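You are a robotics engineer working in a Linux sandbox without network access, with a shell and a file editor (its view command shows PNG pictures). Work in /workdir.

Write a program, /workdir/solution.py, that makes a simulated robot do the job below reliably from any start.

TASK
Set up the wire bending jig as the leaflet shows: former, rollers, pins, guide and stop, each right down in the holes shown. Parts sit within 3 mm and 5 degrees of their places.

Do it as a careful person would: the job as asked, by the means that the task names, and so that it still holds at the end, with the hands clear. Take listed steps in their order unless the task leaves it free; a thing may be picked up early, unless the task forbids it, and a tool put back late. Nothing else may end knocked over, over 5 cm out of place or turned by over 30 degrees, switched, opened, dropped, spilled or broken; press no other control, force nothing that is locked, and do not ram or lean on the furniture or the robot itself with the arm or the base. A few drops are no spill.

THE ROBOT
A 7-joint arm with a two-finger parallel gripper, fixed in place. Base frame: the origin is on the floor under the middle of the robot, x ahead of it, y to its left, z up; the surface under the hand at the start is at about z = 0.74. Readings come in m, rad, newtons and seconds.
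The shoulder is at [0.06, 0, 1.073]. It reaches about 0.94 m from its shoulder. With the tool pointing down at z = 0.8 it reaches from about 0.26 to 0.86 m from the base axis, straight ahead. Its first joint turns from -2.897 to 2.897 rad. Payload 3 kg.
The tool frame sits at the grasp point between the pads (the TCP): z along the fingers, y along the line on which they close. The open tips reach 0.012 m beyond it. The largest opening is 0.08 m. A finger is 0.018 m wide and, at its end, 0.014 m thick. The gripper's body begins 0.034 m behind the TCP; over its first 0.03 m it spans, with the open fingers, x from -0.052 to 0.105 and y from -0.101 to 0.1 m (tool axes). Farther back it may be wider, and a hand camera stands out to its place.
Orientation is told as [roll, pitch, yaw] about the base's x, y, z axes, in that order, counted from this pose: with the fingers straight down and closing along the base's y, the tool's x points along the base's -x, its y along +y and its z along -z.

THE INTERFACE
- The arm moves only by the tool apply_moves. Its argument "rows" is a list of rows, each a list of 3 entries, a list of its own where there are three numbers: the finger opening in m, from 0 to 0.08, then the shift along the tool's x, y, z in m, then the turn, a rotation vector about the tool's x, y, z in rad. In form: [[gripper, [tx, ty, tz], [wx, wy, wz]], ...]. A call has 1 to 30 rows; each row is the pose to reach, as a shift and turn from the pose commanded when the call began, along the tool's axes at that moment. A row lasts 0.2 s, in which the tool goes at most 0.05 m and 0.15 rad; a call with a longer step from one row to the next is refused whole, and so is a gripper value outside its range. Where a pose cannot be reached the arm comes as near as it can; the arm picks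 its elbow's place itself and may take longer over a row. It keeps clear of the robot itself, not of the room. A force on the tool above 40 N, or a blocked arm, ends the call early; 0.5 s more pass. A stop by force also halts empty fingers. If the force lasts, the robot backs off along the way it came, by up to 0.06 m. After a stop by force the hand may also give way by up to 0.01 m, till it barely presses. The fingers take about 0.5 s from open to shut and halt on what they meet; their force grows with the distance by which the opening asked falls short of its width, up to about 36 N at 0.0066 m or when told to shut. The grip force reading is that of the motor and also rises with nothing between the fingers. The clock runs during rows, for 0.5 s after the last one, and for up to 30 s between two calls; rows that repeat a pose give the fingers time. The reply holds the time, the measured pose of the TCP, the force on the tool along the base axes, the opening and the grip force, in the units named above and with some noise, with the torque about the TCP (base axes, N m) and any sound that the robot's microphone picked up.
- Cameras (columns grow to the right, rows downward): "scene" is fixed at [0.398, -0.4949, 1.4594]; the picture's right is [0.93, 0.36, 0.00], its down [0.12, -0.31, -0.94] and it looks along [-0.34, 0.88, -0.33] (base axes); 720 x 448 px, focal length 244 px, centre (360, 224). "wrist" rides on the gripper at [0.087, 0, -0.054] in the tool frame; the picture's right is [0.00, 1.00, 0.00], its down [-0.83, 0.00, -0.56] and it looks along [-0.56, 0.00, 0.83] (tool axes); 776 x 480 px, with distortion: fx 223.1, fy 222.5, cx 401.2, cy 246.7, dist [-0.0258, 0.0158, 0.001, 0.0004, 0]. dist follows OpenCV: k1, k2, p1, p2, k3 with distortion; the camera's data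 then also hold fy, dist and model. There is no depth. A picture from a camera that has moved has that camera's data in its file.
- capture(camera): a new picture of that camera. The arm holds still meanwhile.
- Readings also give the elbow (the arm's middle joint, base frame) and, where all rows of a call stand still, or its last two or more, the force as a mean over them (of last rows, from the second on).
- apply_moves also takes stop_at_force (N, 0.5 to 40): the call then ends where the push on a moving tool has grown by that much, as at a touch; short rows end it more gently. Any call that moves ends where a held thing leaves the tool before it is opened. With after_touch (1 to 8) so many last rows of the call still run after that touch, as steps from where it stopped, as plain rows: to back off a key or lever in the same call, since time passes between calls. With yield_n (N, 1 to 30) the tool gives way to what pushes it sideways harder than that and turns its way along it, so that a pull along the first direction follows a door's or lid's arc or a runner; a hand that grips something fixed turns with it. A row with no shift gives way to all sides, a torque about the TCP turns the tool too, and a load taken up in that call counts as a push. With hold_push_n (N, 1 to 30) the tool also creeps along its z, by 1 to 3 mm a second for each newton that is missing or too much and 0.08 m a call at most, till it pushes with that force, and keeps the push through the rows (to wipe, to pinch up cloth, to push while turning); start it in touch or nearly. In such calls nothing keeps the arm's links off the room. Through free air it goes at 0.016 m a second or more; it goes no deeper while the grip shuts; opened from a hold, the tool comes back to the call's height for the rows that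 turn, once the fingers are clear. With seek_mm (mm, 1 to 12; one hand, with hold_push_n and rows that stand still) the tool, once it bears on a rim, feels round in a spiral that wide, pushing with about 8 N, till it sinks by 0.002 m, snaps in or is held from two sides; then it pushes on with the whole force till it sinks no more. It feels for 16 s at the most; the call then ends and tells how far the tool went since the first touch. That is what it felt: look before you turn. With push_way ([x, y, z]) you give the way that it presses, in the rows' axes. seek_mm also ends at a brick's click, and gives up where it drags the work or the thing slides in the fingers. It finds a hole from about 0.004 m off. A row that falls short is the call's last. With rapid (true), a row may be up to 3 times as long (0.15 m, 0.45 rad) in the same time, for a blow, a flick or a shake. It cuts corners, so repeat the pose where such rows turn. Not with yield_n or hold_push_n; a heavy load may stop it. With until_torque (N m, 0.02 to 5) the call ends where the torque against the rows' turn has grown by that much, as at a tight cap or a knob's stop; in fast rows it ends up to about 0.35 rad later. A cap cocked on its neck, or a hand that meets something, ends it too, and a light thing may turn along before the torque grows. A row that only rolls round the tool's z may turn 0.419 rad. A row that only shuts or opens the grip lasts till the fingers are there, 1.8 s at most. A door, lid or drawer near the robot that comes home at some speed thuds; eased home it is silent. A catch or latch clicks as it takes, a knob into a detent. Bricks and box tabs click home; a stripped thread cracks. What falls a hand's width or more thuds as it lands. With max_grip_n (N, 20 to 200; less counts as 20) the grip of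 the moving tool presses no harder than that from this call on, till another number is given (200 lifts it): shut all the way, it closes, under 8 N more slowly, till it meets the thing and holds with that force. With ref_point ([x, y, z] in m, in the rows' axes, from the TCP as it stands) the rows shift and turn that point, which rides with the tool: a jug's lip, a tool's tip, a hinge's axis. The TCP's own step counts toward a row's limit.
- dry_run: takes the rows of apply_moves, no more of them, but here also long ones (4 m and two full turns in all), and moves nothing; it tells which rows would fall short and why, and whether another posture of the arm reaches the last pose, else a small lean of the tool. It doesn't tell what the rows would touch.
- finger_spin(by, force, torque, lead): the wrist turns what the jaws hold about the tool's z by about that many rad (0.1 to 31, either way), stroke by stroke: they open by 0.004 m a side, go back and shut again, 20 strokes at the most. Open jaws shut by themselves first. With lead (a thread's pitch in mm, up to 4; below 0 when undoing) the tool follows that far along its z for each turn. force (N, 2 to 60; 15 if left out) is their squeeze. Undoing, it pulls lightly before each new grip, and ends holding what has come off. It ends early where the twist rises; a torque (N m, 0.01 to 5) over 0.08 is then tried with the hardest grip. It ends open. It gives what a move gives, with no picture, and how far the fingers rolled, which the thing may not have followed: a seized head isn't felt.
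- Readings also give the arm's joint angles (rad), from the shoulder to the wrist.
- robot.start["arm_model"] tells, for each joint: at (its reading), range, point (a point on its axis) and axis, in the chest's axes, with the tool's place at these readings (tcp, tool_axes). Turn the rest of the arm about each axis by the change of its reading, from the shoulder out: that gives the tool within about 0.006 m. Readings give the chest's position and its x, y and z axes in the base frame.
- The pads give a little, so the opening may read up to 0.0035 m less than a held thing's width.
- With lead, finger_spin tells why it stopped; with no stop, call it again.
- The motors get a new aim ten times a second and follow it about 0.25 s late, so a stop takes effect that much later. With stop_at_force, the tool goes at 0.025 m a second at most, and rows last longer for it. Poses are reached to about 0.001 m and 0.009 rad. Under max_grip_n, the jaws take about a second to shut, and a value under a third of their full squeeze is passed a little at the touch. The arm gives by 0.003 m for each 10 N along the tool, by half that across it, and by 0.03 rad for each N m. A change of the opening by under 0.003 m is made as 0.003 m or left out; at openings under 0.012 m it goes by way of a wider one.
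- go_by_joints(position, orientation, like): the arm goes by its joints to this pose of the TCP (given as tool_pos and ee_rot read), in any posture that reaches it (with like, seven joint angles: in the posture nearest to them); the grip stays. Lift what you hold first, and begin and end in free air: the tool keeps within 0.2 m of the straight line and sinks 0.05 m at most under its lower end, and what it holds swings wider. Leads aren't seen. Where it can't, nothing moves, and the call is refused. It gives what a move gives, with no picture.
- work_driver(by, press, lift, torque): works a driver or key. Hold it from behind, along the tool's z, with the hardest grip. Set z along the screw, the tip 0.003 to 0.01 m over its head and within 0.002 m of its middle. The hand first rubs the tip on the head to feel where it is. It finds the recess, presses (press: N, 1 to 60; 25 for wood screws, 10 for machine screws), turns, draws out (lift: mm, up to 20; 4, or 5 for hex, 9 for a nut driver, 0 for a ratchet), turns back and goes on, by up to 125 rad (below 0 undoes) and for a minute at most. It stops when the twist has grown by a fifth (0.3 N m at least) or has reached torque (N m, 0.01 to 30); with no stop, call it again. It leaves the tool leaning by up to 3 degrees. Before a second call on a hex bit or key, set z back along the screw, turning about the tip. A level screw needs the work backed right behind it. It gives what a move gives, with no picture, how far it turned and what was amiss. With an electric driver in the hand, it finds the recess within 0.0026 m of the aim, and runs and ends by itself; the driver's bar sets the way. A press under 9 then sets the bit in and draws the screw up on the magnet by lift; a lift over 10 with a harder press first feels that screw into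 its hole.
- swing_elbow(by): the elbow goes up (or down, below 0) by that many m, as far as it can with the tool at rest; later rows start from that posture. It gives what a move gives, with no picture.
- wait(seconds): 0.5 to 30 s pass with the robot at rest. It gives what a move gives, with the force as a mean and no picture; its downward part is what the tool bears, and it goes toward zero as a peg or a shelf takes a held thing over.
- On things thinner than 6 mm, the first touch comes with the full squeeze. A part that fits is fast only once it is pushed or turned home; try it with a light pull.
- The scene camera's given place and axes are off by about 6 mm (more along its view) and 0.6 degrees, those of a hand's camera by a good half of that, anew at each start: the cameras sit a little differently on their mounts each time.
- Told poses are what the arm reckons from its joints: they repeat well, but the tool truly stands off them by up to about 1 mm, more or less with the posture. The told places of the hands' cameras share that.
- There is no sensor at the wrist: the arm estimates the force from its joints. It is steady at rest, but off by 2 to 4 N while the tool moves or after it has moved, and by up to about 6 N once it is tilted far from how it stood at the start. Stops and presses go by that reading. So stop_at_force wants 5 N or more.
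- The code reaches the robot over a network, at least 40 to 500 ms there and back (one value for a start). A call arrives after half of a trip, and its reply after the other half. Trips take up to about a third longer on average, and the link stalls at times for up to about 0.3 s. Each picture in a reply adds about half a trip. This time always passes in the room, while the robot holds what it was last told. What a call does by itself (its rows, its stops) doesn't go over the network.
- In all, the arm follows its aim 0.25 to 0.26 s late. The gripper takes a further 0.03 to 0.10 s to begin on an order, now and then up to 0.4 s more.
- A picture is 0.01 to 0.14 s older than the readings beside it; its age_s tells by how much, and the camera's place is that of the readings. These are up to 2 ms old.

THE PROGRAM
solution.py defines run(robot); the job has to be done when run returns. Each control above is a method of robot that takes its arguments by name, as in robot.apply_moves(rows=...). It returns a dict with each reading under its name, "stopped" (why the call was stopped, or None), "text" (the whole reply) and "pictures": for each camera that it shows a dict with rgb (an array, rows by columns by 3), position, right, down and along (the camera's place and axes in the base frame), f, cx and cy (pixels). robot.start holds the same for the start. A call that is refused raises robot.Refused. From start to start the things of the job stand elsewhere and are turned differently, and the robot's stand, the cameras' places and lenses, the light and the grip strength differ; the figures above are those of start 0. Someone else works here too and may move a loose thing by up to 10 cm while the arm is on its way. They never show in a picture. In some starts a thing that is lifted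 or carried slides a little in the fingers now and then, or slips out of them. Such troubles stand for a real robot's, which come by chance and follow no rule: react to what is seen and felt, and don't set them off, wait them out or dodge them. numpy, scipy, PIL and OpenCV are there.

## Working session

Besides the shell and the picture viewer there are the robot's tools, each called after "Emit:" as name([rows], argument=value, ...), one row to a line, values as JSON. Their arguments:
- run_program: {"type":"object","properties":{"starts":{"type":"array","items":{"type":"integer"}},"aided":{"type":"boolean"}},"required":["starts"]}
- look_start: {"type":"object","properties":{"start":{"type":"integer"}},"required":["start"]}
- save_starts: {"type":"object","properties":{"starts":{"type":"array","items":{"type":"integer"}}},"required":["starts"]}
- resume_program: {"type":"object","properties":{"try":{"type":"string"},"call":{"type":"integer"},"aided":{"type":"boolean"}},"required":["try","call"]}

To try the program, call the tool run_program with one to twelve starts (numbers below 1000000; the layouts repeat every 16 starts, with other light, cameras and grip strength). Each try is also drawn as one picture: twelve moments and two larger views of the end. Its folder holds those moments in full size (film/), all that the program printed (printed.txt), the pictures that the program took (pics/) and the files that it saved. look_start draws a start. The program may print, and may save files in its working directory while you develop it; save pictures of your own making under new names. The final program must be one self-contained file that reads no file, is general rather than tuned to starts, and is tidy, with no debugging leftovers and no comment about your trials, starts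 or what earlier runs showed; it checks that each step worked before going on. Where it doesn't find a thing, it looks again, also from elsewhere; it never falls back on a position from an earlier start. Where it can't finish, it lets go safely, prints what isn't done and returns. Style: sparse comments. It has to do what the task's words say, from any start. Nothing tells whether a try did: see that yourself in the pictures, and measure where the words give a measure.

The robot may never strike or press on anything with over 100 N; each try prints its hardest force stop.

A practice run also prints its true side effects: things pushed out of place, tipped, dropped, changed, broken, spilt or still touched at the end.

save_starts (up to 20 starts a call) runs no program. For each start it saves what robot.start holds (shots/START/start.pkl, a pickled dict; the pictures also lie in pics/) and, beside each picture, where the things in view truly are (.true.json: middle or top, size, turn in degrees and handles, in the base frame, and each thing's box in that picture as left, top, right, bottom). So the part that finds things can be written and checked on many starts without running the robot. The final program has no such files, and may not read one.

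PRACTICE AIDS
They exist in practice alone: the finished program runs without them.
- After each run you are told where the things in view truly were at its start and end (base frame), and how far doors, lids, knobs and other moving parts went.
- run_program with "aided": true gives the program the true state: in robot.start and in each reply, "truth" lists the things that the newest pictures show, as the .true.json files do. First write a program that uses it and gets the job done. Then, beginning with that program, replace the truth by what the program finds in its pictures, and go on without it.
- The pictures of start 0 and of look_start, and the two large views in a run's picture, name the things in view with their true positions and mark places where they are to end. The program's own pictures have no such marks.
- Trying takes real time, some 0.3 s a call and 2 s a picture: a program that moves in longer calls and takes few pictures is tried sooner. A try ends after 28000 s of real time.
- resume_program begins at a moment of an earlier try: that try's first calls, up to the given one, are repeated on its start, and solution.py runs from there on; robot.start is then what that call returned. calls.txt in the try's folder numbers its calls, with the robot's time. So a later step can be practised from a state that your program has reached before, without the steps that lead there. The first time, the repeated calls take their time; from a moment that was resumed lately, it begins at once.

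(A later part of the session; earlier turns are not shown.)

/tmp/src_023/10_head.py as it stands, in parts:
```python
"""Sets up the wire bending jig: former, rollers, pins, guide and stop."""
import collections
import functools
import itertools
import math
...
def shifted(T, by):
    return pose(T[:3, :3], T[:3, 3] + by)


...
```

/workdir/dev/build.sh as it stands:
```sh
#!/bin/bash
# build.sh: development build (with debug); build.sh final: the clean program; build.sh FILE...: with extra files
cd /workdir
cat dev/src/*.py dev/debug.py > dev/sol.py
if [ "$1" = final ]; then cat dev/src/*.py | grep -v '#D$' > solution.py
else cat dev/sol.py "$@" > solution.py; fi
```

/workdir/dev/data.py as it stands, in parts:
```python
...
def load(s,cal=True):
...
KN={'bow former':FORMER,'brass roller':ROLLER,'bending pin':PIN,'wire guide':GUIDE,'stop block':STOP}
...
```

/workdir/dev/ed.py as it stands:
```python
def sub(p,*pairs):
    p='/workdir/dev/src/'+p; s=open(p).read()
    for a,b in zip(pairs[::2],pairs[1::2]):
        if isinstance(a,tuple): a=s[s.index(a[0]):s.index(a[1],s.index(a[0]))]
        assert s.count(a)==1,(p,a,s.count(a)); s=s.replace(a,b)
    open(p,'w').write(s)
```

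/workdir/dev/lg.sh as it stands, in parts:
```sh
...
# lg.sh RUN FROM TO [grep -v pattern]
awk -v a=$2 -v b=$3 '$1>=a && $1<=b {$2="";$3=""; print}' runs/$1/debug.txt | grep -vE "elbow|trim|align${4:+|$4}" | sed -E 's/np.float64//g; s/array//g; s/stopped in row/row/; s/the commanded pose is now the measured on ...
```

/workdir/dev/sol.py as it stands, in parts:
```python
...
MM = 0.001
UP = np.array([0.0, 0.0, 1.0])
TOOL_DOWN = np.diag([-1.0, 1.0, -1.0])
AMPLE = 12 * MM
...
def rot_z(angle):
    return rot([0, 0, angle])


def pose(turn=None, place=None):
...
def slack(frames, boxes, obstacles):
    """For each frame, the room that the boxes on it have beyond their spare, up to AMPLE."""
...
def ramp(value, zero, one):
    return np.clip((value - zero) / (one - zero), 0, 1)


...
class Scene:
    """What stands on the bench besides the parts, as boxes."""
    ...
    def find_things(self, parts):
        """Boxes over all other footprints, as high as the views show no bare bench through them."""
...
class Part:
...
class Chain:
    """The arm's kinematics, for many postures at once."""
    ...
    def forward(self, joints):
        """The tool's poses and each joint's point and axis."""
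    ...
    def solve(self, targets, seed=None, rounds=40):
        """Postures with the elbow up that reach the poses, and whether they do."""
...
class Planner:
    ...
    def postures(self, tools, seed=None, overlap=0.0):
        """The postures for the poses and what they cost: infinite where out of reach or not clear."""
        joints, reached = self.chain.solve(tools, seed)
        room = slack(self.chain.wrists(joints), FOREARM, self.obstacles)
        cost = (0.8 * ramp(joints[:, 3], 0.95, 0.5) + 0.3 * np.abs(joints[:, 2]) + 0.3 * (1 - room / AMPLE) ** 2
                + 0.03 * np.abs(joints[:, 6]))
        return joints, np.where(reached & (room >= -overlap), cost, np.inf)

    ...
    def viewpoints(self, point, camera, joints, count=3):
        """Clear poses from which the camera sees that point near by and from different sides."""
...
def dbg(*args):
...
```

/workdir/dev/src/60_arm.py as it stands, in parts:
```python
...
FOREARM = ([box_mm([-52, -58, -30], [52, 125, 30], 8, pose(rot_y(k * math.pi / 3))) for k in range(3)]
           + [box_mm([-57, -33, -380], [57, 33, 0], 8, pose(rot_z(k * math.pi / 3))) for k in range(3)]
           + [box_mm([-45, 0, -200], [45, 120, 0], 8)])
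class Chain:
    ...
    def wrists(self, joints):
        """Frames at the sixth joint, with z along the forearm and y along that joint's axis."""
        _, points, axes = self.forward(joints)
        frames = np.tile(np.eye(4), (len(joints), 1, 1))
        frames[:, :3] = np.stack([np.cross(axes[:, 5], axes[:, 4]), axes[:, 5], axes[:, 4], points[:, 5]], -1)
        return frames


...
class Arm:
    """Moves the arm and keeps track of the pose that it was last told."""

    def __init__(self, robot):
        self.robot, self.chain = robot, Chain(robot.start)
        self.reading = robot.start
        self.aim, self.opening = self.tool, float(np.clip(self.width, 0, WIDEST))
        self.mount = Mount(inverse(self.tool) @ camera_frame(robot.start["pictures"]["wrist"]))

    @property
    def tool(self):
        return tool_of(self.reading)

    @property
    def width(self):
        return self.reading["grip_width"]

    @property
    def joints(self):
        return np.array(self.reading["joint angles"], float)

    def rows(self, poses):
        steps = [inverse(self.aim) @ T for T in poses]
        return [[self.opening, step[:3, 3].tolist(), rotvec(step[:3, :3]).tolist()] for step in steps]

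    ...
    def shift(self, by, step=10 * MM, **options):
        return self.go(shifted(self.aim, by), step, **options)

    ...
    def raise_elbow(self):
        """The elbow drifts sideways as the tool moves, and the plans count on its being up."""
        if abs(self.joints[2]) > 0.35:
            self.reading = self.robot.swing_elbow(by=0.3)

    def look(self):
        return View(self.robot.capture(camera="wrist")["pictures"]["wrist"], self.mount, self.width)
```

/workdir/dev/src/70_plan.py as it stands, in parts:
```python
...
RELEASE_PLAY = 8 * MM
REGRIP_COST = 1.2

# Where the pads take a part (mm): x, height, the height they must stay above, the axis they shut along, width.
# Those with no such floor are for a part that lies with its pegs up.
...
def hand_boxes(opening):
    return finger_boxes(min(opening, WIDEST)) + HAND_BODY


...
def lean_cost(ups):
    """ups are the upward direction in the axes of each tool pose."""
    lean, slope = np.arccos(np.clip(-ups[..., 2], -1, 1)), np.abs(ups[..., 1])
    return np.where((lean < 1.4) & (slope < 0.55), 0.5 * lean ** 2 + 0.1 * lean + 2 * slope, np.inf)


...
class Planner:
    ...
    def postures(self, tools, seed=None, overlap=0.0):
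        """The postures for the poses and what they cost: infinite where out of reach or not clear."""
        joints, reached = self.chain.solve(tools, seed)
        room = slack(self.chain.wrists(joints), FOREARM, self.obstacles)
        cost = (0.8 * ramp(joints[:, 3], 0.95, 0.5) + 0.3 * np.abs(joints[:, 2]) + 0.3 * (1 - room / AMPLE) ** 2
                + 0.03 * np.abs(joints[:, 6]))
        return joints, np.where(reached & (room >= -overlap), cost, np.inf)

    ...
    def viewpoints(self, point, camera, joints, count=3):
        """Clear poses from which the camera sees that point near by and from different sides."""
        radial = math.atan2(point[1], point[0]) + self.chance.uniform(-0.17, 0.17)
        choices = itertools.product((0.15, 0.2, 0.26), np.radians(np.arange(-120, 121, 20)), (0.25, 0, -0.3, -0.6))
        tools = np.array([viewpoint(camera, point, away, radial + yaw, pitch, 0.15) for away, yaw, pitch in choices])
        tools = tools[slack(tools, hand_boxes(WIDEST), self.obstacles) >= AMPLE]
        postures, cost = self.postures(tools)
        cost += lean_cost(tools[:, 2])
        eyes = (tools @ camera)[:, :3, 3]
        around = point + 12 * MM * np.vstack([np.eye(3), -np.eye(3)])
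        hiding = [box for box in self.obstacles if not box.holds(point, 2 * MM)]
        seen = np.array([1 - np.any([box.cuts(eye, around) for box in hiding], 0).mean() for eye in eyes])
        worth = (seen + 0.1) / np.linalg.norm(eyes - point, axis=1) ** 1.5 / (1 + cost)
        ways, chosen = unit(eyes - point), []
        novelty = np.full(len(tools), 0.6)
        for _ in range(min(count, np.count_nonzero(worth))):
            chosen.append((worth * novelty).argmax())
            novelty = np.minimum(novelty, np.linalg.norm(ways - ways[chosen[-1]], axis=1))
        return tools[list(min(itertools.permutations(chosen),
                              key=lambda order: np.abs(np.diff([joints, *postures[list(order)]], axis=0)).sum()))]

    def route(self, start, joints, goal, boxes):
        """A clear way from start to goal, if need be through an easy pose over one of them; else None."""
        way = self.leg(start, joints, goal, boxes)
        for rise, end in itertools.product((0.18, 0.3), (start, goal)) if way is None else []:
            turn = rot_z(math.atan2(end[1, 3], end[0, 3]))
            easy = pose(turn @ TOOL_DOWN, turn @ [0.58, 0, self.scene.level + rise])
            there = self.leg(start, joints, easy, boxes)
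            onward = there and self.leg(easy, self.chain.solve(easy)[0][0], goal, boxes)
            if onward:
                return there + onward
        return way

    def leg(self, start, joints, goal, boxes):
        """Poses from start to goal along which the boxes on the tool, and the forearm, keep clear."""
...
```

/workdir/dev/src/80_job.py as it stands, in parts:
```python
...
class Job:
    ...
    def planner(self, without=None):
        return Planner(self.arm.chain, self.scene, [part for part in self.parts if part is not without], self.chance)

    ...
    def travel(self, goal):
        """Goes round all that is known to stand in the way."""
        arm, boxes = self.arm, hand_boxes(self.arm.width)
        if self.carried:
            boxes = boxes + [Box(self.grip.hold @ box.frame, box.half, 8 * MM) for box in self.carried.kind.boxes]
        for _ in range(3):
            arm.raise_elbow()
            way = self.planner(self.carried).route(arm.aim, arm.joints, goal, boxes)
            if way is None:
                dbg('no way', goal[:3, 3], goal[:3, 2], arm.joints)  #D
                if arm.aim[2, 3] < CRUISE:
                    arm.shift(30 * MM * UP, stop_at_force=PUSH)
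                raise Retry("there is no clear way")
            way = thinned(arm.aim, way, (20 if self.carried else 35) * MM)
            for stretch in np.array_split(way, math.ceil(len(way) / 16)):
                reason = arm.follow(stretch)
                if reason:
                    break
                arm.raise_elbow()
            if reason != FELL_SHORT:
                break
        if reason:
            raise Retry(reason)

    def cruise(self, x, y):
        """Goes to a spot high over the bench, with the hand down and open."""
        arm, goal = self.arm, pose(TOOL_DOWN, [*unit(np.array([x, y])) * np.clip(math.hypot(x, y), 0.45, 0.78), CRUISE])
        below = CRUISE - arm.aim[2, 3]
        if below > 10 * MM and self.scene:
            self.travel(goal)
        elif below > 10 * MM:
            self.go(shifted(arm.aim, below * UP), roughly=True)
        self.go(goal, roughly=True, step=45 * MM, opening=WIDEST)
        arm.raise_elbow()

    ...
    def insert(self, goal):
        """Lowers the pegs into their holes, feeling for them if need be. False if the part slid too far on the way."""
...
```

```bash
cd /workdir && cp -r dev/src /tmp/src_024 && cat > dev/z1.py <<'E'
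from data import *
poses=pickle.load(open('dev/poses.pkl','rb'))
np.set_printoptions(precision=2,suppress=True)
s=20
D=load(s); vs=D['views']['survey']+D['views']['cal']; sc=Scene(D['plate'],vs); ch=Chain(D['start'])
parts=[Part(KN[t['name']],poses[s,k]) for k,t in enumerate(D['parts'])]
sc.find_things(parts)
pl=Planner(ch,sc,parts,np.random.default_rng(0))
cam=vs[0].mount.told
for p in ([0.487,0.095,0.76],[0.40,0.1,0.76],[0.33,0.1,0.76],[0.6,0.1,0.76],[0.8,0.36,0.76],[0.86,0.25,0.76]):
    for k in range(3):
        t=pl.viewpoints(np.array(p),cam,np.array([0,0.3,0,1.8,0,0.9,0]))
        J,c=pl.postures(t)
        print(p,'|'.join(str(j) for j in J), np.linalg.norm((t@cam)[:,:3,3]-p,axis=1))
E
bash dev/build.sh; PYTHONPATH=dev python dev/z1.py
```

```text
Traceback (most recent call last):
  File "/workdir/dev/z1.py", line 1, in <module>
    from data import *
  File "/workdir/dev/data.py", line 2, in <module>
    from sol import *
  File "/workdir/dev/sol.py", line 7, in <module>
    import cv2
ModuleNotFoundError: No module named 'cv2'
```

```bash
cd /workdir && echo $PYTHONPATH; python dev/z1.py
```

```text
[0.487, 0.095, 0.76] [ 0.21  0.2   0.01  2.54 -0.    0.41 -0.02]|[ 0.16  0.15  0.01  2.61 -0.    0.38  1.68]|[ 0.26  0.15  0.01  2.62 -0.    0.38 -1.72] [0.15 0.15 0.15]
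[0.487, 0.095, 0.76] [ 0.21  0.2   0.01  2.54 -0.    0.41  0.1 ]|[ 0.16  0.16  0.01  2.6  -0.    0.38  1.45]|[ 0.26  0.15  0.01  2.61 -0.    0.38 -1.59] [0.15 0.15 0.15]
[0.487, 0.095, 0.76] [ 0.16  0.16  0.01  2.6  -0.    0.38  1.53]|[ 0.22  0.2   0.01  2.54 -0.    0.41 -0.16]|[ 0.26  0.14  0.01  2.63 -0.    0.37 -1.86] [0.15 0.15 0.15]
[0.4, 0.1, 0.76] [ 0.21 -0.02  0.01  2.87  0.    0.29  1.54]|[ 0.28  0.03  0.02  2.8  -0.    0.31 -0.13]|[ 0.32 -0.03  0.02  2.89  0.    0.29 -1.83] [0.15 0.15 0.15]
[0.4, 0.1, 0.76] [ 0.27  0.03  0.02  2.8  -0.    0.31 -0.06]|[ 0.21 -0.02  0.01  2.87  0.    0.29  1.62]|[ 0.32 -0.03  0.02  2.88  0.    0.29 -1.75] [0.15 0.15 0.15]
[0.4, 0.1, 0.76] [ 0.21 -0.02  0.01  2.87  0.    0.29  1.58]|[ 0.28  0.03  0.02  2.8  -0.    0.31 -0.09]|[ 0.32 -0.03  0.02  2.88  0.    0.29 -1.79] [0.15 0.15 0.15]
[0.33, 0.1, 0.76] [ 0.41  0.01 -0.    2.79 -0.12  0.58 -0.16]|[ 0.19 -0.13  0.1   2.94  0.52  0.56 -2.6 ]|[ 0.5  -0.09  0.13  2.94  1.96  0.03 -2.  ] [0.15 0.15 0.15]
[0.33, 0.1, 0.76] [ 0.34  0.01  0.02  2.78 -0.01  0.59 -0.01]|[ 0.22 -0.13  0.07  2.93  0.49  0.57 -2.62]|[ 0.82 -0.09 -0.2   2.94  1.94  0.01 -2.04] [0.15 0.15 0.15]
[0.33, 0.1, 0.76] [ 0.41  0.01 -0.    2.79 -0.11  0.59 -0.15]|[ 0.09 -0.14  0.21  2.94  0.55  0.57 -2.61]|[ 0.46 -0.09  0.18  2.94  1.96  0.02 -1.98] [0.15 0.15 0.15]
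[0.6, 0.1, 0.76] [ 0.14  0.38  0.    2.22 -0.    0.53  1.58]|[ 0.18  0.43  0.    2.14 -0.    0.57 -0.12]|[ 0.22  0.37  0.    2.25 -0.    0.52 -1.84] [0.15 0.15 0.15]
[0.6, 0.1, 0.76] [ 0.14  0.38  0.    2.23 -0.    0.53  1.62]|[ 0.18  0.43  0.    2.14 -0.    0.57 -0.08]|[ 0.22  0.37  0.    2.24 -0.    0.53 -1.79] [0.15 0.15 0.15]
[0.6, 0.1, 0.76] [ 0.14  0.38  0.    2.22 -0.    0.53  1.55]|[ 0.19  0.43  0.    2.14 -0.    0.57 -0.15]|[ 0.22  0.37  0.    2.25 -0.    0.52 -1.87] [0.15 0.15 0.15]
[0.8, 0.36, 0.76] [ 0.56  1.14 -0.12  0.9  -0.18  0.95  1.12]|[ 0.59  1.07 -0.1   1.06 -0.17  0.9  -2.  ]|[ 0.16  1.13  0.29  1.02  0.41  0.89 -1.56] [0.15 0.15 0.15]
[0.8, 0.36, 0.76] [ 0.56  1.12 -0.11  0.94 -0.18  0.91  1.05]|[ 0.42  1.2  -0.14  0.79  0.42  1.11  1.68]|[ 0.17  1.17  0.28  0.93  0.4   0.98 -1.6 ] [0.15 0.15 0.15]
[0.8, 0.36, 0.76] [ 0.56  1.16 -0.12  0.87 -0.19  0.98  1.16]|[ 0.59  1.08 -0.1   1.02 -0.17  0.93 -1.95]|[ 0.15  1.1   0.3   1.07  0.41  0.84 -1.53] [0.15 0.15 0.15]
[0.86, 0.25, 0.76] [ 0.01  1.09  0.32  1.12  0.39  0.7  -1.37]|[ 0.39  1.23 -0.11  0.76 -0.16  0.98  0.97]|[ 0.56  1.26 -0.28  0.76 -0.38  1.03  1.54] [0.15 0.15 0.15]
[0.86, 0.25, 0.76] [ 0.01  1.05  0.33  1.22  0.37  0.58 -1.26]|[ 0.43  1.15 -0.09  0.9  -0.16  0.97 -2.02]|[ 0.59  1.1  -0.32  1.1  -0.39  0.73  1.39] [0.15 0.15 0.15]
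[0.86, 0.25, 0.76] [ 0.22  1.18  0.1   0.85  0.14  0.89 -0.82]|[ 0.43  1.22 -0.1   0.78 -0.16  1.05 -1.92]|[ 0.58  1.16 -0.3   0.97 -0.39  0.85  1.47] [0.15 0.15 0.15]
```

```bash
cd /workdir && cat > dev/z2.py <<'E'
from data import *
np.set_printoptions(precision=3,suppress=True)
D=load(20); ch=Chain(D['start'])
for J in ([1.808,0.524,-1.196,2.477,-0.108,0.709,2.047],[2.374,0.333,-1.81,2.428,-0.295,1.009,2.058],[1.726,0.515,-0.887,2.302,2.758,-0.574,-1.178]):
    J=np.array([J]); T,P,A=ch.forward(J)
    print(T[0][:3],'elbow',P[0,3]); j,ok=ch.solve(T,rounds=100); print(j,ok,ch.forward(j)[1][0,3])
    for j3 in np.linspace(J[0,2],0,7):
        s=J[0].copy() if j3==J[0,2] else j[0].copy(); s[0]+=s[2]-j3; s[2]=j3
        lo,hi=ch.low.copy(),ch.high.copy(); ch.low[6]-=2; ch.high[6]+=2; ch.low[2]=j3-0.1; ch.high[2]=j3+0.1
        j,ok=ch.solve(T,s,200); ch.low,ch.high=lo,hi
        print('   ',j[0],ok,ch.forward(j)[1][0,3])
E
python dev/z2.py; ls runs/024_start68/pics | sed -n 1,200p | tr '\n' ' ' | cut -c1-600; grep -n capture runs/024_start68/calls.txt | sed -n 30,45p
```

```text
[[-0.176  0.977  0.121  0.466]
 [ 0.803  0.214 -0.556  0.168]
 [-0.569 -0.001 -0.823  0.865]] elbow [0.091 0.197 1.331]
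[[ 1.974  0.849 -1.301  2.463  0.401  0.757  1.677]] [ True] [0.034 0.263 1.265]
    [ 1.808  0.524 -1.196  2.477 -0.108  0.709  2.047] [ True] [0.091 0.197 1.331]
    [ 1.576  0.341 -0.997  2.463 -0.409  0.759  2.265] [ True] [0.128 0.148 1.356]
    [ 1.367  0.266 -0.797  2.452 -0.534  0.8    2.355] [ True] [0.146 0.124 1.363]
    [ 1.163  0.227 -0.598  2.445 -0.609  0.832  2.408] [ True] [0.157 0.108 1.365]
    [ 0.961  0.204 -0.399  2.439 -0.665  0.858  2.447] [ True] [0.165 0.095 1.367]
    [ 0.761  0.193 -0.199  2.434 -0.708  0.882  2.477] [ True] [0.173 0.085 1.367]
    [ 0.561  0.191  0.     2.429 -0.748  0.906  2.503] [ True] [0.179 0.075 1.367]
[[-0.177  0.977  0.121  0.466]
 [ 0.804  0.214 -0.554  0.169]
 [-0.567 -0.001 -0.824  0.985]] elbow [0.054 0.117 1.378]
[[-0.91  -0.752  1.456  2.433  0.193  0.988  1.677]] [ True] [-0.004  0.215  1.31 ]
    [ 2.374  0.333 -1.81   2.428 -0.295  1.009  2.058] [False] [0.054 0.117 1.378]
    [ 2.117 -0.17  -1.508  2.352 -0.788  1.22   2.462] [False] [0.155 0.002 1.385]
    [ 1.83  -0.192 -1.207  2.382 -0.766  1.248  2.419] [ True] [ 0.142 -0.01   1.389]
    [ 1.512 -0.11  -0.905  2.391 -0.692  1.191  2.364] [ True] [0.126 0.012 1.393]
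    [ 1.204 -0.083 -0.603  2.395 -0.659  1.168  2.339] [ True] [0.118 0.022 1.393]
    [ 0.899 -0.072 -0.302  2.397 -0.636  1.154  2.322] [ True] [0.114 0.029 1.394]
    [ 0.595 -0.069  0.     2.399 -0.618  1.142  2.308] [ True] [0.11  0.034 1.394]
[[-0.615  0.67   0.416  0.391]
 [ 0.552  0.742 -0.38   0.182]
 [-0.563 -0.004 -0.826  0.895]] elbow [0.092 0.209 1.322]
[[-0.59  -0.548  1.403  2.857 -0.163  0.364  1.677]] [ True] [-0.022  0.153  1.35 ]
    [ 1.746  0.511 -0.887  2.366  2.683 -0.476 -1.086] [False] [0.088 0.208 1.323]
    [ 1.637  0.454 -0.739  2.405  2.487 -0.476 -0.88 ] [False] [0.102 0.197 1.33 ]
    [ 1.512  0.406 -0.591  2.447  2.319 -0.476 -0.711] [False] [0.117 0.185 1.336]
    [ 1.37   0.36  -0.444  2.487  2.182 -0.476 -0.588] [False] [0.131 0.17  1.342]
    [ 1.215  0.314 -0.296  2.524  2.082 -0.476 -0.513] [False] [0.142 0.154 1.349]
    [ 1.054  0.268 -0.148  2.557  2.014 -0.476 -0.476] [False] [0.151 0.135 1.356]
    [ 0.893  0.225  0.     2.588  1.97  -0.476 -0.46 ] [False] [0.154 0.118 1.362]
000_scene.json 000_scene.png 000_wrist.json 000_wrist.png 001_wrist.json 001_wrist.png 005_wrist.json 005_wrist.png 010_wrist.json 010_wrist.png 012_wrist.json 012_wrist.png 015_wrist.json 015_wrist.png 017_wrist.json 017_wrist.png 028_wrist.json 028_wrist.png 032_wrist.json 032_wrist.png 036_wrist.json 036_wrist.png 040_wrist.json 040_wrist.png 043_wrist.json 043_wrist.png 045_wrist.json 045_wrist.png 047_wrist.json 047_wrist.png 050_wrist.json 050_wrist.png 052_wrist.json 052_wrist.png 056_wrist.json 056_wrist.png 060_wrist.json 060_wrist.png 062_wrist.json 062_wrist.png 066_wrist.json 066_w
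102:102 196.4 s capture
104:104 198.3 s capture
106:106 200.2 s capture
108:108 202.2 s capture
110:110 204.3 s capture
112:112 206.7 s capture
117:117 226.6 s capture
124:124 246.9 s capture
128:128 251.0 s capture
132:132 256.6 s capture
145:145 285.7 s capture
148:148 289.6 s capture
151:151 293.4 s capture
154:154 297.7 s capture
157:157 300.8 s capture
160:160 304.0 s capture
```

```bash
cd /workdir && cat dev/ed.py && python - <<'E'
import sys; sys.path.insert(0,'dev')
from ed import sub
sub('60_arm.py',
'''    def rows(self, poses):
''','''    @property
    def wound(self):
        return abs(self.joints[2]) > 0.9 or abs(self.joints[4]) > 2

    def rows(self, poses):
''',
'''    def look(self):
''','''    def go_by_joints(self, T, posture):
        turn = Rotation.from_matrix(T[:3, :3] @ TOOL_DOWN).as_euler("xyz")
        self.reading = self.robot.go_by_joints(position=T[:3, 3].tolist(), orientation=turn.tolist(),
                                               like=posture.tolist())
        self.aim = self.tool if self.reading["stopped"] else T

    def look(self):
''')
sub('70_plan.py',
'''        cost = (0.8 * ramp(joints[:, 3], 0.95, 0.5) + 0.3 * np.abs(joints[:, 2]) + 0.3 * (1 - room / AMPLE) ** 2
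                + 0.03 * np.abs(joints[:, 6]))
''','''        swing = np.abs(joints[:, 2])
        cost = (0.3 * (1 - room / AMPLE) ** 2 + 0.3 * swing + 2 * ramp(swing, EASY_SWING, 1.2)
                + 0.8 * ramp(joints[:, 3], 0.95, 0.5) + 0.6 * ramp(joints[:, 5], 0.25, 0) + 0.03 * np.abs(joints[:, 6]))
''',
'''REGRIP_COST = 1.2
''','''REGRIP_COST = 1.2
EASY_SWING = 0.6
''',
'''        cost += lean_cost(tools[:, 2])
        eyes''','''        cost += np.where(np.abs(postures[:, 2]) < EASY_SWING, lean_cost(tools[:, 2]), np.inf)
        eyes''',
'''    def route(self, start, joints, goal, boxes):
''','''    def easy_pose(self, near, rise):
        """A pose over the bench that the arm reaches with ease, and its posture."""
        turn = rot_z(math.atan2(near[1, 3], near[0, 3]))
        easy = pose(turn @ TOOL_DOWN, turn @ [0.58, 0, self.scene.level + rise])
        return easy, self.chain.solve(easy)[0][0]

    def sweeps_clear(self, joints, posture, boxes):
        """Whether there is room for turning the joints evenly to that posture, even if the hand sags."""
        sweep, sag = np.linspace(joints, posture, 40), pose(None, -50 * MM * UP)
        return (slack(sag @ self.chain.forward(sweep)[0], boxes, self.obstacles).min() > 0
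                and slack(sag @ self.chain.wrists(sweep), FOREARM, self.obstacles).min() > 0)

    def route(self, start, joints, goal, boxes):
''',
'''            turn = rot_z(math.atan2(end[1, 3], end[0, 3]))
            easy = pose(turn @ TOOL_DOWN, turn @ [0.58, 0, self.scene.level + rise])
            there = self.leg(start, joints, easy, boxes)
            onward = there and self.leg(easy, self.chain.solve(easy)[0][0], goal, boxes)
''','''            easy, posture = self.easy_pose(end, rise)
            there = self.leg(start, joints, easy, boxes)
            onward = there and self.leg(easy, posture, goal, boxes)
''')
sub('80_job.py',
'''        arm, boxes = self.arm, hand_boxes(self.arm.width)
''','''        arm, planner, boxes = self.arm, self.planner(self.carried), hand_boxes(self.arm.width)
''',
'''            arm.raise_elbow()
            way = self.planner(self.carried).route(arm.aim, arm.joints, goal, boxes)
''','''            arm.raise_elbow()
            easy, posture = planner.easy_pose(arm.aim, 0.33)
            if arm.wound and planner.sweeps_clear(arm.joints, posture, boxes):
                dbg('UNWIND', arm.joints)  #D
                arm.go_by_joints(easy, posture)
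            way = planner.route(arm.aim, arm.joints, goal, boxes)
''',
'''        if below > 10 * MM and self.scene:
''','''        if self.scene and (below > 10 * MM or arm.wound):
''')
E
bash dev/build.sh; python dev/z1.py | tail -12 | cut -c1-170
cat > dev/z3.py <<'E'
from data import *
poses=pickle.load(open('dev/poses.pkl','rb'))
np.set_printoptions(precision=3,suppress=True)
s=20
D=load(s); vs=D['views']['survey']+D['views']['cal']; sc=Scene(D['plate'],vs); ch=Chain(D['start'])
parts=[Part(KN[t['name']],poses[s,k]) for k,t in enumerate(D['parts'])]
sc.find_things(parts)
pl=Planner(ch,sc,parts,np.random.default_rng(0))
for J in ([1.808,0.524,-1.196,2.477,-0.108,0.709,2.047],[1.909,0.449,-1.314,2.475,-0.185,0.78,2.07],[2.374,0.333,-1.81,2.428,-0.295,1.009,2.058],[1.726,0.515,-0.887,2.302,2.758,-0.574,-1.178],[1.827,0.525,-1.023,2.306,2.852,-0.578,-1.295]):
    J=np.array(J); T=ch.forward(J[None])[0][0]
    e,p=pl.easy_pose(T,0.33); print(T[:3,3],p,pl.sweeps_clear(J,p,hand_boxes(0.08)))
E
python dev/z3.py
```

```text
def sub(p,*pairs):
    p='/workdir/dev/src/'+p; s=open(p).read()
    for a,b in zip(pairs[::2],pairs[1::2]):
        if isinstance(a,tuple): a=s[s.index(a[0]):s.index(a[1],s.index(a[0]))]
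        assert s.count(a)==1,(p,a,s.count(a)); s=s.replace(a,b)
    open(p,'w').write(s)
[0.33, 0.1, 0.76] [ 0.41  0.01 -0.    2.79 -0.12  0.58 -0.16]|[ 0.19 -0.13  0.1   2.94  0.52  0.56 -2.6 ]|[-0.21 -0.1   0.27  2.94  1.11  0.71 -2.68] [0.15 0.15 0.15]
[0.33, 0.1, 0.76] [ 0.34  0.01  0.02  2.78 -0.01  0.59 -0.01]|[ 0.22 -0.13  0.07  2.93  0.49  0.57 -2.62]|[-0.06 -0.09  0.12  2.93  1.06  0.71 -2.67] [0.15 0.15 0.15]
[0.33, 0.1, 0.76] [ 0.41  0.01 -0.    2.79 -0.11  0.59 -0.15]|[ 0.09 -0.14  0.21  2.94  0.55  0.57 -2.61]|[ 0.46 -0.09  0.18  2.94  1.96  0.02 -1.98] [0.15 0.15 0.15]
[0.6, 0.1, 0.76] [ 0.14  0.38  0.    2.22 -0.    0.53  1.58]|[ 0.18  0.43  0.    2.14 -0.    0.57 -0.12]|[ 0.22  0.37  0.    2.25 -0.    0.52 -1.84] [0.15 0.15 0.15]
[0.6, 0.1, 0.76] [ 0.14  0.38  0.    2.23 -0.    0.53  1.62]|[ 0.18  0.43  0.    2.14 -0.    0.57 -0.08]|[ 0.22  0.37  0.    2.24 -0.    0.53 -1.79] [0.15 0.15 0.15]
[0.6, 0.1, 0.76] [ 0.14  0.38  0.    2.22 -0.    0.53  1.55]|[ 0.19  0.43  0.    2.14 -0.    0.57 -0.15]|[ 0.22  0.37  0.    2.25 -0.    0.52 -1.87] [0.15 0.15 0.15]
[0.8, 0.36, 0.76] [ 0.56  1.14 -0.12  0.9  -0.18  0.95  1.12]|[ 0.59  1.07 -0.1   1.06 -0.17  0.9  -2.  ]|[ 0.16  1.13  0.29  1.02  0.41  0.89 -1.56] [0.15 0.15 0.15]
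[0.8, 0.36, 0.76] [ 0.56  1.12 -0.11  0.94 -0.18  0.91  1.05]|[ 0.42  1.2  -0.14  0.79  0.42  1.11  1.68]|[ 0.17  1.17  0.28  0.93  0.4   0.98 -1.6 ] [0.15 0.15 0.15]
[0.8, 0.36, 0.76] [ 0.56  1.16 -0.12  0.87 -0.19  0.98  1.16]|[ 0.59  1.08 -0.1   1.02 -0.17  0.93 -1.95]|[ 0.15  1.1   0.3   1.07  0.41  0.84 -1.53] [0.15 0.15 0.15]
[0.86, 0.25, 0.76] [ 0.01  1.09  0.32  1.12  0.39  0.7  -1.37]|[ 0.39  1.23 -0.11  0.76 -0.16  0.98  0.97]|[ 0.56  1.26 -0.28  0.76 -0.38  1.03  1.54] [0.15 0.15 0.15]
[0.86, 0.25, 0.76] [ 0.01  1.05  0.33  1.22  0.37  0.58 -1.26]|[ 0.43  1.15 -0.09  0.9  -0.16  0.97 -2.02]|[ 0.59  1.1  -0.32  1.1  -0.39  0.73  1.39] [0.15 0.15 0.15]
[0.86, 0.25, 0.76] [ 0.22  1.18  0.1   0.85  0.14  0.89 -0.82]|[ 0.43  1.22 -0.1   0.78 -0.16  1.05 -1.92]|[ 0.58  1.16 -0.3   0.97 -0.39  0.85  1.47] [0.15 0.15 0.15]
[0.466 0.168 0.865] [ 0.371 -0.068  0.013  2.15   0.001  1.06   0.038] True
[0.466 0.169 0.895] [ 0.373 -0.068  0.013  2.149  0.001  1.06   0.038] True
[0.466 0.169 0.985] [ 0.372 -0.068  0.013  2.15   0.001  1.06   0.038] True
[0.391 0.182 0.895] [ 0.467 -0.062  0.016  2.142  0.001  1.061  0.047] True
[0.391 0.18  0.908] [ 0.463 -0.062  0.016  2.142  0.001  1.061  0.046] True
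```

```bash
cd /workdir && (timeout 560 python dev/t16.py 16 17 18 19 20 21 22 23 > /tmp/n1.txt 2>&1 & timeout 560 python dev/t16.py 24 25 26 27 28 29 30 31 > /tmp/n2.txt 2>&1; wait); cut -c1-260 /tmp/n1.txt /tmp/n2.txt
```

```text
== 16
   former ASKEW t0 c1.58 w22+32 37(-173,cam+0.6) r6.7 ask2 -> seat 37(+5,cam+0.6) 4.9s
   roller t90 c5.03 w31+12  0(-180,cam+0.0) r4.3 ask0 -> bench[0.46 0.16] t90  0(-180,cam+0.0) 2.0s | t90 c2.60 w16+12 52(-132,cam+0.7) r0.5 ask0 -> seat 40(-30,cam-0.6) 1.1s
== 17
   roller t70 c4.85 w31+12 10(+178,cam-0.2) r6.8 ask0 -> bench[ 0.47 -0.25] t90 10(-30,cam+0.2) 2.4s | t90 c2.07 w31+12 25(-30,cam-0.4) r6.3 ask0 -> seat 65(-135,cam+0.9) 1.2s
   stop t0 c1.98 w19+12 15(+177,cam+0.3) r12.0 ask0 -> hole[ 38. -50.] 15(-90,cam+0.3) 2.2s | t0 c0.43 w43+12  5(+180,cam-0.1) r2.1 ask0 -> seat  5(+90,cam-0.1) 0.9s
== 18
   roller t110 c5.14 w31+12 20(-91,cam+0.3) r0.6 ask0 -> bench[ 0.41 -0.35] t90  0(-180,cam+0.0) 2.4s | t90 c1.94 w16+12 30(-60,cam-0.5) r1.5 ask0 -> seat 60(-135,cam+0.9) 1.1s
== 19
   roller t90 c4.80 w31+12  0(-180,cam+0.0) r4.6 ask0 -> bench[0.4  0.34] t90  0(-180,cam+0.0) 2.7s | t90 c1.23 w16+12 45(+60,cam+0.7) r6.3 ask0 -> seat 45(-45,cam-0.7) 1.0s
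   stop ASKEW t0 c3.80 w19+17 42(+170,cam+0.7) r12.0 ask15 -> hole[-88.  50.] 41(+90,cam+0.7) 7.0s | t0 c0.42 w43+12  0(-180,cam+0.0) r2.3 ask0 -> seat  0(-180,cam+0.0) 0.3s
== 20
== 21
   roller t111 c5.26 w31+12  1(-91,cam-0.0) r8.6 ask0 -> bench[0.47 0.26] t90 20(+30,cam+0.3) 3.6s | t90 c5.04 w16+12 20(-150,cam-0.3) r6.3 ask0 -> hole[-25. -50.] 70(-135,cam+0.9) 5.0s | t0 c0.12 w16+12  0(-0,cam+0.0) r11.1 ask0 -> seat  0(-180,cam+0.0) 1.5s
== 22
== 23
== 24
   stop ASKEW t0 c4.39 w43+15 48(+135,cam+0.7) r1.0 ask12 -> bench[ 0.45 -0.01] t0 47(+0,cam+0.7) 5.8s | t0 c0.30 w43+12  5(-0,cam-0.1) r12.0 ask0 -> seat  5(+90,cam-0.1) 0.7s
== 25
   stop t90 c4.89 w43+12 20(+157,cam-0.3) r0.9 ask0 -> bench[0.46 0.3 ] t0 70(+120,cam+0.9) 1.7s | t0 c0.22 w43+12  0(-180,cam+0.0) r12.0 ask0 -> seat  0(-180,cam+0.0) 0.4s
== 26
   roller t110 c5.09 w31+12 20(-91,cam+0.3) r2.3 ask0 -> bench[0.39 0.36] t90  0(-180,cam+0.0) 2.8s | t90 c1.26 w16+12 50(+60,cam+0.8) r1.1 ask0 -> seat 40(-45,cam-0.6) 1.2s
   pin t90 c3.55 w15+12 15(-179,cam-0.3) r1.4 ask0 -> hole[-100.  -50.] 75(+90,cam+1.0) 4.2s | t0 c0.12 w15+12  0(-180,cam+0.0) r10.9 ask0 -> seat  0(-180,cam+0.0) 1.6s
== 27
   stop t90 c4.76 w43+12 20(+179,cam-0.3) r0.9 ask0 -> bench[0.41 0.26] t0 70(+120,cam+0.9) 1.2s | t0 c0.38 w43+12  0(-180,cam+0.0) r12.0 ask0 -> seat  0(-180,cam+0.0) 0.4s
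== 28
== 29
== 30
   roller t90 c4.12 w31+12 25(-96,cam-0.4) r1.4 ask0 -> hole[-25. -50.] 65(-135,cam+0.9) 3.0s | t0 c0.12 w16+12  0(-180,cam+0.0) r11.1 ask0 -> seat  0(-180,cam+0.0) 1.5s
== 31
```

```bash
cd /workdir && python - <<'E'
import sys; sys.path.insert(0,'dev')
from ed import sub
sub('10_head.py','import collections\n','import collections\nimport contextlib\n')
sub('60_arm.py',
('    def go_by_joints(self','    def look(self)'),
'''    def unwind(self, T, posture):
        """Goes to T by the joints, so as to stand in that posture. Stays where it is if the robot refuses."""
        turn = Rotation.from_matrix(T[:3, :3] @ TOOL_DOWN).as_euler("xyz").tolist()
        with contextlib.suppress(self.robot.Refused):
            self.reading = self.robot.go_by_joints(position=T[:3, 3].tolist(), orientation=turn, like=posture.tolist())
            self.aim = self.tool if self.reading["stopped"] else T

''')
sub('80_job.py','arm.go_by_joints(easy, posture)','arm.unwind(easy, posture)')
E
cat > dev/y3.py <<'E'


_examine = Job.examine
_count = [0]
def examine(self, part):
    Js = [[1.808,0.524,-1.196,2.477,-0.108,0.709,2.047], [1.827,0.525,-1.023,2.306,2.852,-0.55,-1.295]]
    if _count[0] < 2:
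        J = np.array(Js[_count[0]]); _count[0] += 1
        T = self.arm.chain.forward(J[None])[0][0]
        self.cruise(0.5, 0.17)
        self.arm.unwind(shifted(T, 0.08 * UP), J)
        self.arm.shift(-0.06 * UP)
        dbg('WOUND', self.arm.joints, self.arm.tool[:3, 3])
    return _examine(self, part)
Job.examine = examine
E
bash dev/build.sh dev/y3.py
```

```text
(no output)
```

Emit:
run_program(starts=[68])

```text
start 68: the program ran to its end; ended at 2312 s after 1183 calls; force stops 0; side effects: none; picture: runs/028_start68/film.png
truly, at the start (base frame, m): bow former middle [0.785, 0.36, 0.768], turned -90.0 degrees; brass roller middle [0.847, 0.249, 0.764], turned 86.0 degrees; brass roller middle [0.766, 0.296, 0.761], turned -21.0 degrees; bending pin middle [0.673, 0.299, 0.758], turned 33.0 degrees; bending pin middle [0.665, 0.208, 0.768], turned -90.0 degrees; wire guide middle [0.718, 0.426, 0.761], turned 152.0 degrees; stop block middle [0.511, 0.257, 0.761], turned -154.0 degrees; wing nut middle [0.495, 0.701, 0.937], turned -90.0 degrees; door rail middle [0.495, 0.79, 0.916], turned -90.0 degrees; scrap tray middle [0.61, 0.555, 0.752], turned -90.0 degrees
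truly, at the end (base frame, m): bow former middle [0.725, -0.021, 0.77], turned -90.0 degrees; brass roller middle [0.775, -0.063, 0.77], turned -176.0 degrees; brass roller middle [0.675, -0.063, 0.77], turned 31.0 degrees; bending pin middle [0.7, -0.113, 0.77], turned 136.0 degrees; bending pin middle [0.75, -0.113, 0.77], turned 126.0 degrees; wire guide middle [0.762, -0.163, 0.767], turned 0.0 degrees; stop block middle [0.688, -0.188, 0.767], turned 0.0 degrees; feeder cone middle [0.645, -0.285, 0.757], turned -90.0 degrees; mesh tube middle [0.755, -0.285, 0.795], turned -90.0 degrees
Looking again: the stop could not be gripped where it lay
Looking again: the stop could not be gripped where it lay
Looking again: the stop could not be gripped where it lay
Looking again: the stop could not be gripped where it lay
Looking again: the fingers did not shut well on the stop
Looking again: the stop could not be gripped where it lay
Looking again: stopped in row 5: the held thing left the tool; the commanded pose is 
Looking again: stopped in row 13: the held thing left the tool; the commanded pose is
Looking again: stopped in row 10: the held thing left the tool; the commanded pose is
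Looking again: stopped in row 11: the held thing left the tool; the commanded pose is
Looking again: there is no clear way
Looking again: there is no clear way
The jig is set up.
```

```bash
cd /workdir; grep -E "WOUND|UNWIND|no way|RETRY|PLAN" runs/028_start68/debug.txt | sed -E 's/np.float64//g; s/ +/ /g' | cut -c1-220
```

```text
 103.0 10 116 WOUND [ 2.009 0.787 -1.361 2.471 0.305 0.78 1.721] [0.466 0.168 0.885]
 125.3 14 142 PLAN former picks cost 0.40 (0, 24, 12.6, 'round', 21.6, 0) z [ 0. 0.342 -0.94 ] goal [ 0.725 -0.025 0.76 ] tilt 0 True z [-0. 0.342 -0.94 ]
 175.8 15 189 WOUND [ 0.063 -0.024 0.305 2.477 0.012 0.688 0.356] [0.5 0.169 0.94 ]
 186.9 18 202 PLAN roller picks cost 0.32 (0, 25, 14.4, 'round', 15.7, 0.1) z [ 0.24 0.097 -0.966] goal [ 0.775 -0.062 0.76 ] tilt 0 True z [-0.13 0.224 -0.966]
 248.5 20 279 PLAN roller picks cost 0.73 (0, 25, 14.4, 'round', 15.7, 0.1) z [ 0.002 -0.071 -0.997] goal [ 0.675 -0.063 0.76 ] tilt 0 True z [-0.497 0.286 -0.819]
 310.2 23 363 PLAN pin picks cost 0.43 (0, 25, 0, 'round', 14.6, 0.1) z [-0.161 -0.065 -0.985] goal [ 0.75 -0.112 0.76 ] tilt 0 True z [ 0.087 0.15 -0.985]
 375.0 26 443 PLAN pin picks cost 1.00 (0, 25, 0, 'round', 14.6, 0.1) z [-0.002 -0.407 -0.914] goal [ 0.7 -0.113 0.76 ] tilt 0 True z [-0.423 -0. -0.906]
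 438.5 29 531 PLAN guide picks cost 0.31 (0, 24, 0, 'x', 43.4, 0.2) z [ 0. 0. -1.] goal [ 0.763 -0.162 0.76 ] tilt 0 True z [ 0. 0. -1.]
 511.0 35 643 RETRY the stop could not be gripped where it lay
 564.5 43 716 RETRY the stop could not be gripped where it lay
 620.9 53 797 RETRY the stop could not be gripped where it lay
 684.8 63 881 RETRY the stop could not be gripped where it lay
 745.4 77 963 PLAN stop askew_picks cost 10.95 (0, 24, 0, 'x', 43.4, 0.2) z [ 0.029 -0.101 -0.994] goal [0.393 0.6 0.753] tilt 0 False z [-0.053 -0.091 -0.994]
 775.4 78 988 RETRY the fingers did not shut well on the stop
 830.5 86 1047 RETRY the stop could not be gripped where it lay
 881.9 97 1105 PLAN stop pinches cost 18.06 (0, 0, 0, None, (48.0), 0) z [ 0.013 -0.476 -0.879] goal [0.393 0.603 0.753] tilt 0 False z [-0.474 -0.048 -0.879]
 911.6 97 1126 RETRY stopped in row 5: the held thing left the tool; the commanded pose is now the measured one
 914.7 97 1128 UNWIND [ 1.52 0.52 -0.908 2.1 0.007 1.005 2.072]
 969.6 102 1185 PLAN stop picks cost 17.93 (0, 24, 0, 'x', 43.4, 0.2) z [ 0.392 -0.658 -0.643] goal [ 0.519 -0.396 0.753] tilt 0 False z [-0.321 0.557 -0.766]
1006.8 102 1229 RETRY stopped in row 13: the held thing left the tool; the commanded pose is now the measured one
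1057.0 111 1298 PLAN stop picks cost 19.95 (0, 18, 0, 'x', 43.4, 0.05) z [-0.071 0.495 -0.866] goal [0.393 0.603 0.753] tilt 0 False z [ 0.75 -0.433 -0.5 ]
1134.5 120 1428 PLAN stop picks cost 20.41 (0, 18, 0, 'y', 19.2, 0) z [ 0. -0. -1.] goal [0.393 0.603 0.753] tilt 0 False z [ 0. 0. -1.]
1238.4 130 1567 PLAN stop picks cost 2.05 (0, 18, 0, 'y', 19.2, 0) z [ 0. 0. -1.] goal [0.393 0.603 0.753] tilt 0 False z [ 0. 0. -1.]
1292.6 137 1642 PLAN stop picks cost 4.09 (0, 18, 0, 'y', 19.2, 0) z [ 0. -0. -1.] goal [0.393 0.603 0.753] tilt 0 False z [ 0. 0. -1.]
1347.1 144 1724 PLAN stop picks cost 6.13 (0, 18, 0, 'y', 19.2, 0) z [ 0. -0. -1.] goal [0.393 0.603 0.753] tilt 0 False z [ 0. 0. -1.]
1400.0 150 1782 PLAN stop picks cost 8.17 (0, 18, 0, 'y', 19.2, 0) z [ 0. -0. -1.] goal [0.393 0.603 0.753] tilt 0 False z [ 0. 0. -1.]
1456.1 157 1845 PLAN stop picks cost 10.21 (0, 18, 0, 'y', 19.2, 0) z [ 0. -0. -1.] goal [0.393 0.603 0.753] tilt 0 False z [ 0. 0. -1.]
1508.1 163 1901 PLAN stop picks cost 12.25 (0, 18, 0, 'y', 19.2, 0) z [ 0. -0. -1.] goal [0.393 0.603 0.753] tilt 0 False z [ 0. 0. -1.]
1563.3 170 1958 PLAN stop picks cost 14.29 (0, 18, 0, 'y', 19.2, 0) z [ 0. -0. -1.] goal [0.393 0.603 0.753] tilt 0 False z [ 0. 0. -1.]
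1615.1 176 2018 PLAN stop picks cost 16.33 (0, 18, 0, 'y', 19.2, 0) z [-0. -0. -1.] goal [0.393 0.603 0.753] tilt 0 False z [ 0. 0. -1.]
1670.1 183 2084 PLAN stop picks cost 18.37 (0, 18, 0, 'y', 19.2, 0) z [ 0. -0. -1.] goal [0.393 0.603 0.753] tilt 0 False z [ 0. 0. -1.]
1726.2 191 2157 PLAN stop picks cost 20.41 (0, 18, 0, 'y', 19.2, 0) z [ 0. -0. -1.] goal [0.393 0.603 0.753] tilt 0 False z [ 0. 0. -1.]
1829.7 200 2270 PLAN stop picks cost 2.05 (0, 18, 0, 'y', 19.2, 0) z [ 0. -0. -1.] goal [0.393 0.603 0.753] tilt 0 False z [ 0. 0. -1.]
1852.7 200 2288 RETRY stopped in row 10: the held thing left the tool; the commanded pose is now the measured one
1913.2 205 2352 PLAN stop picks cost 10.23 (0, 10, None, 'x', 43.4, 0.3) z [ 0.149 -0.089 -0.985] goal [ 0.545 -0.402 0.749] tilt 90 False z [-0.174 0. -0.985]
1979.4 209 2436 PLAN stop picks cost 8.42 (0, 18, 0, 'x', 43.4, 0.05) z [ 0.5 0.002 -0.866] goal [ 0.396 -0.012 0.753] tilt 0 False z [ 0.433 0.75 -0.5 ]
2006.4 209 2465 RETRY stopped in row 11: the held thing left the tool; the commanded pose is now the measured one
2051.4 217 2527 PLAN stop picks cost 10.92 (0, 24, 0, 'x', 43.4, 0.2) z [ 0.421 -0.041 -0.906] goal [ 0.393 -0.024 0.753] tilt 0 False z [ 0.453 -0.785 -0.423]
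2072.0 220 2550 no way [ 0.389 -0.018 0.818] [ 0.453 -0.785 -0.422] [-0.63 0.393 -0.058 2.382 1.581 0.255 -2.117]
2077.8 220 2555 RETRY there is no clear way
2077.8 224 2558 no way [ 0.389 -0.018 0.818] [ 0.453 -0.785 -0.422] [-0.611 0.302 -0.08 2.435 1.433 0.26 -1.967]
2143.6 229 2641 PLAN stop picks cost 12.91 (0, 24, 0, 'x', 43.4, 0.2) z [ 0.421 -0.041 -0.906] goal [ 0.384 -0.045 0.753] tilt 0 False z [ 0.453 0.785 -0.423]
2193.3 232 2703 no way [ 0.367 -0.066 0.846] [ 0.356 0.438 -0.825] [-0.365 -0.11 0.326 2.937 0.124 0.309 -1.395]
2199.1 232 2707 RETRY there is no clear way
2238.5 235 2762 PLAN stop picks cost 0.52 (0, 18, 0, 'x', 43.4, 0.05) z [-0.131 -0.224 -0.966] goal [ 0.688 -0.188 0.76 ] tilt 0 True z [ 0. -0.259 -0.966]
```

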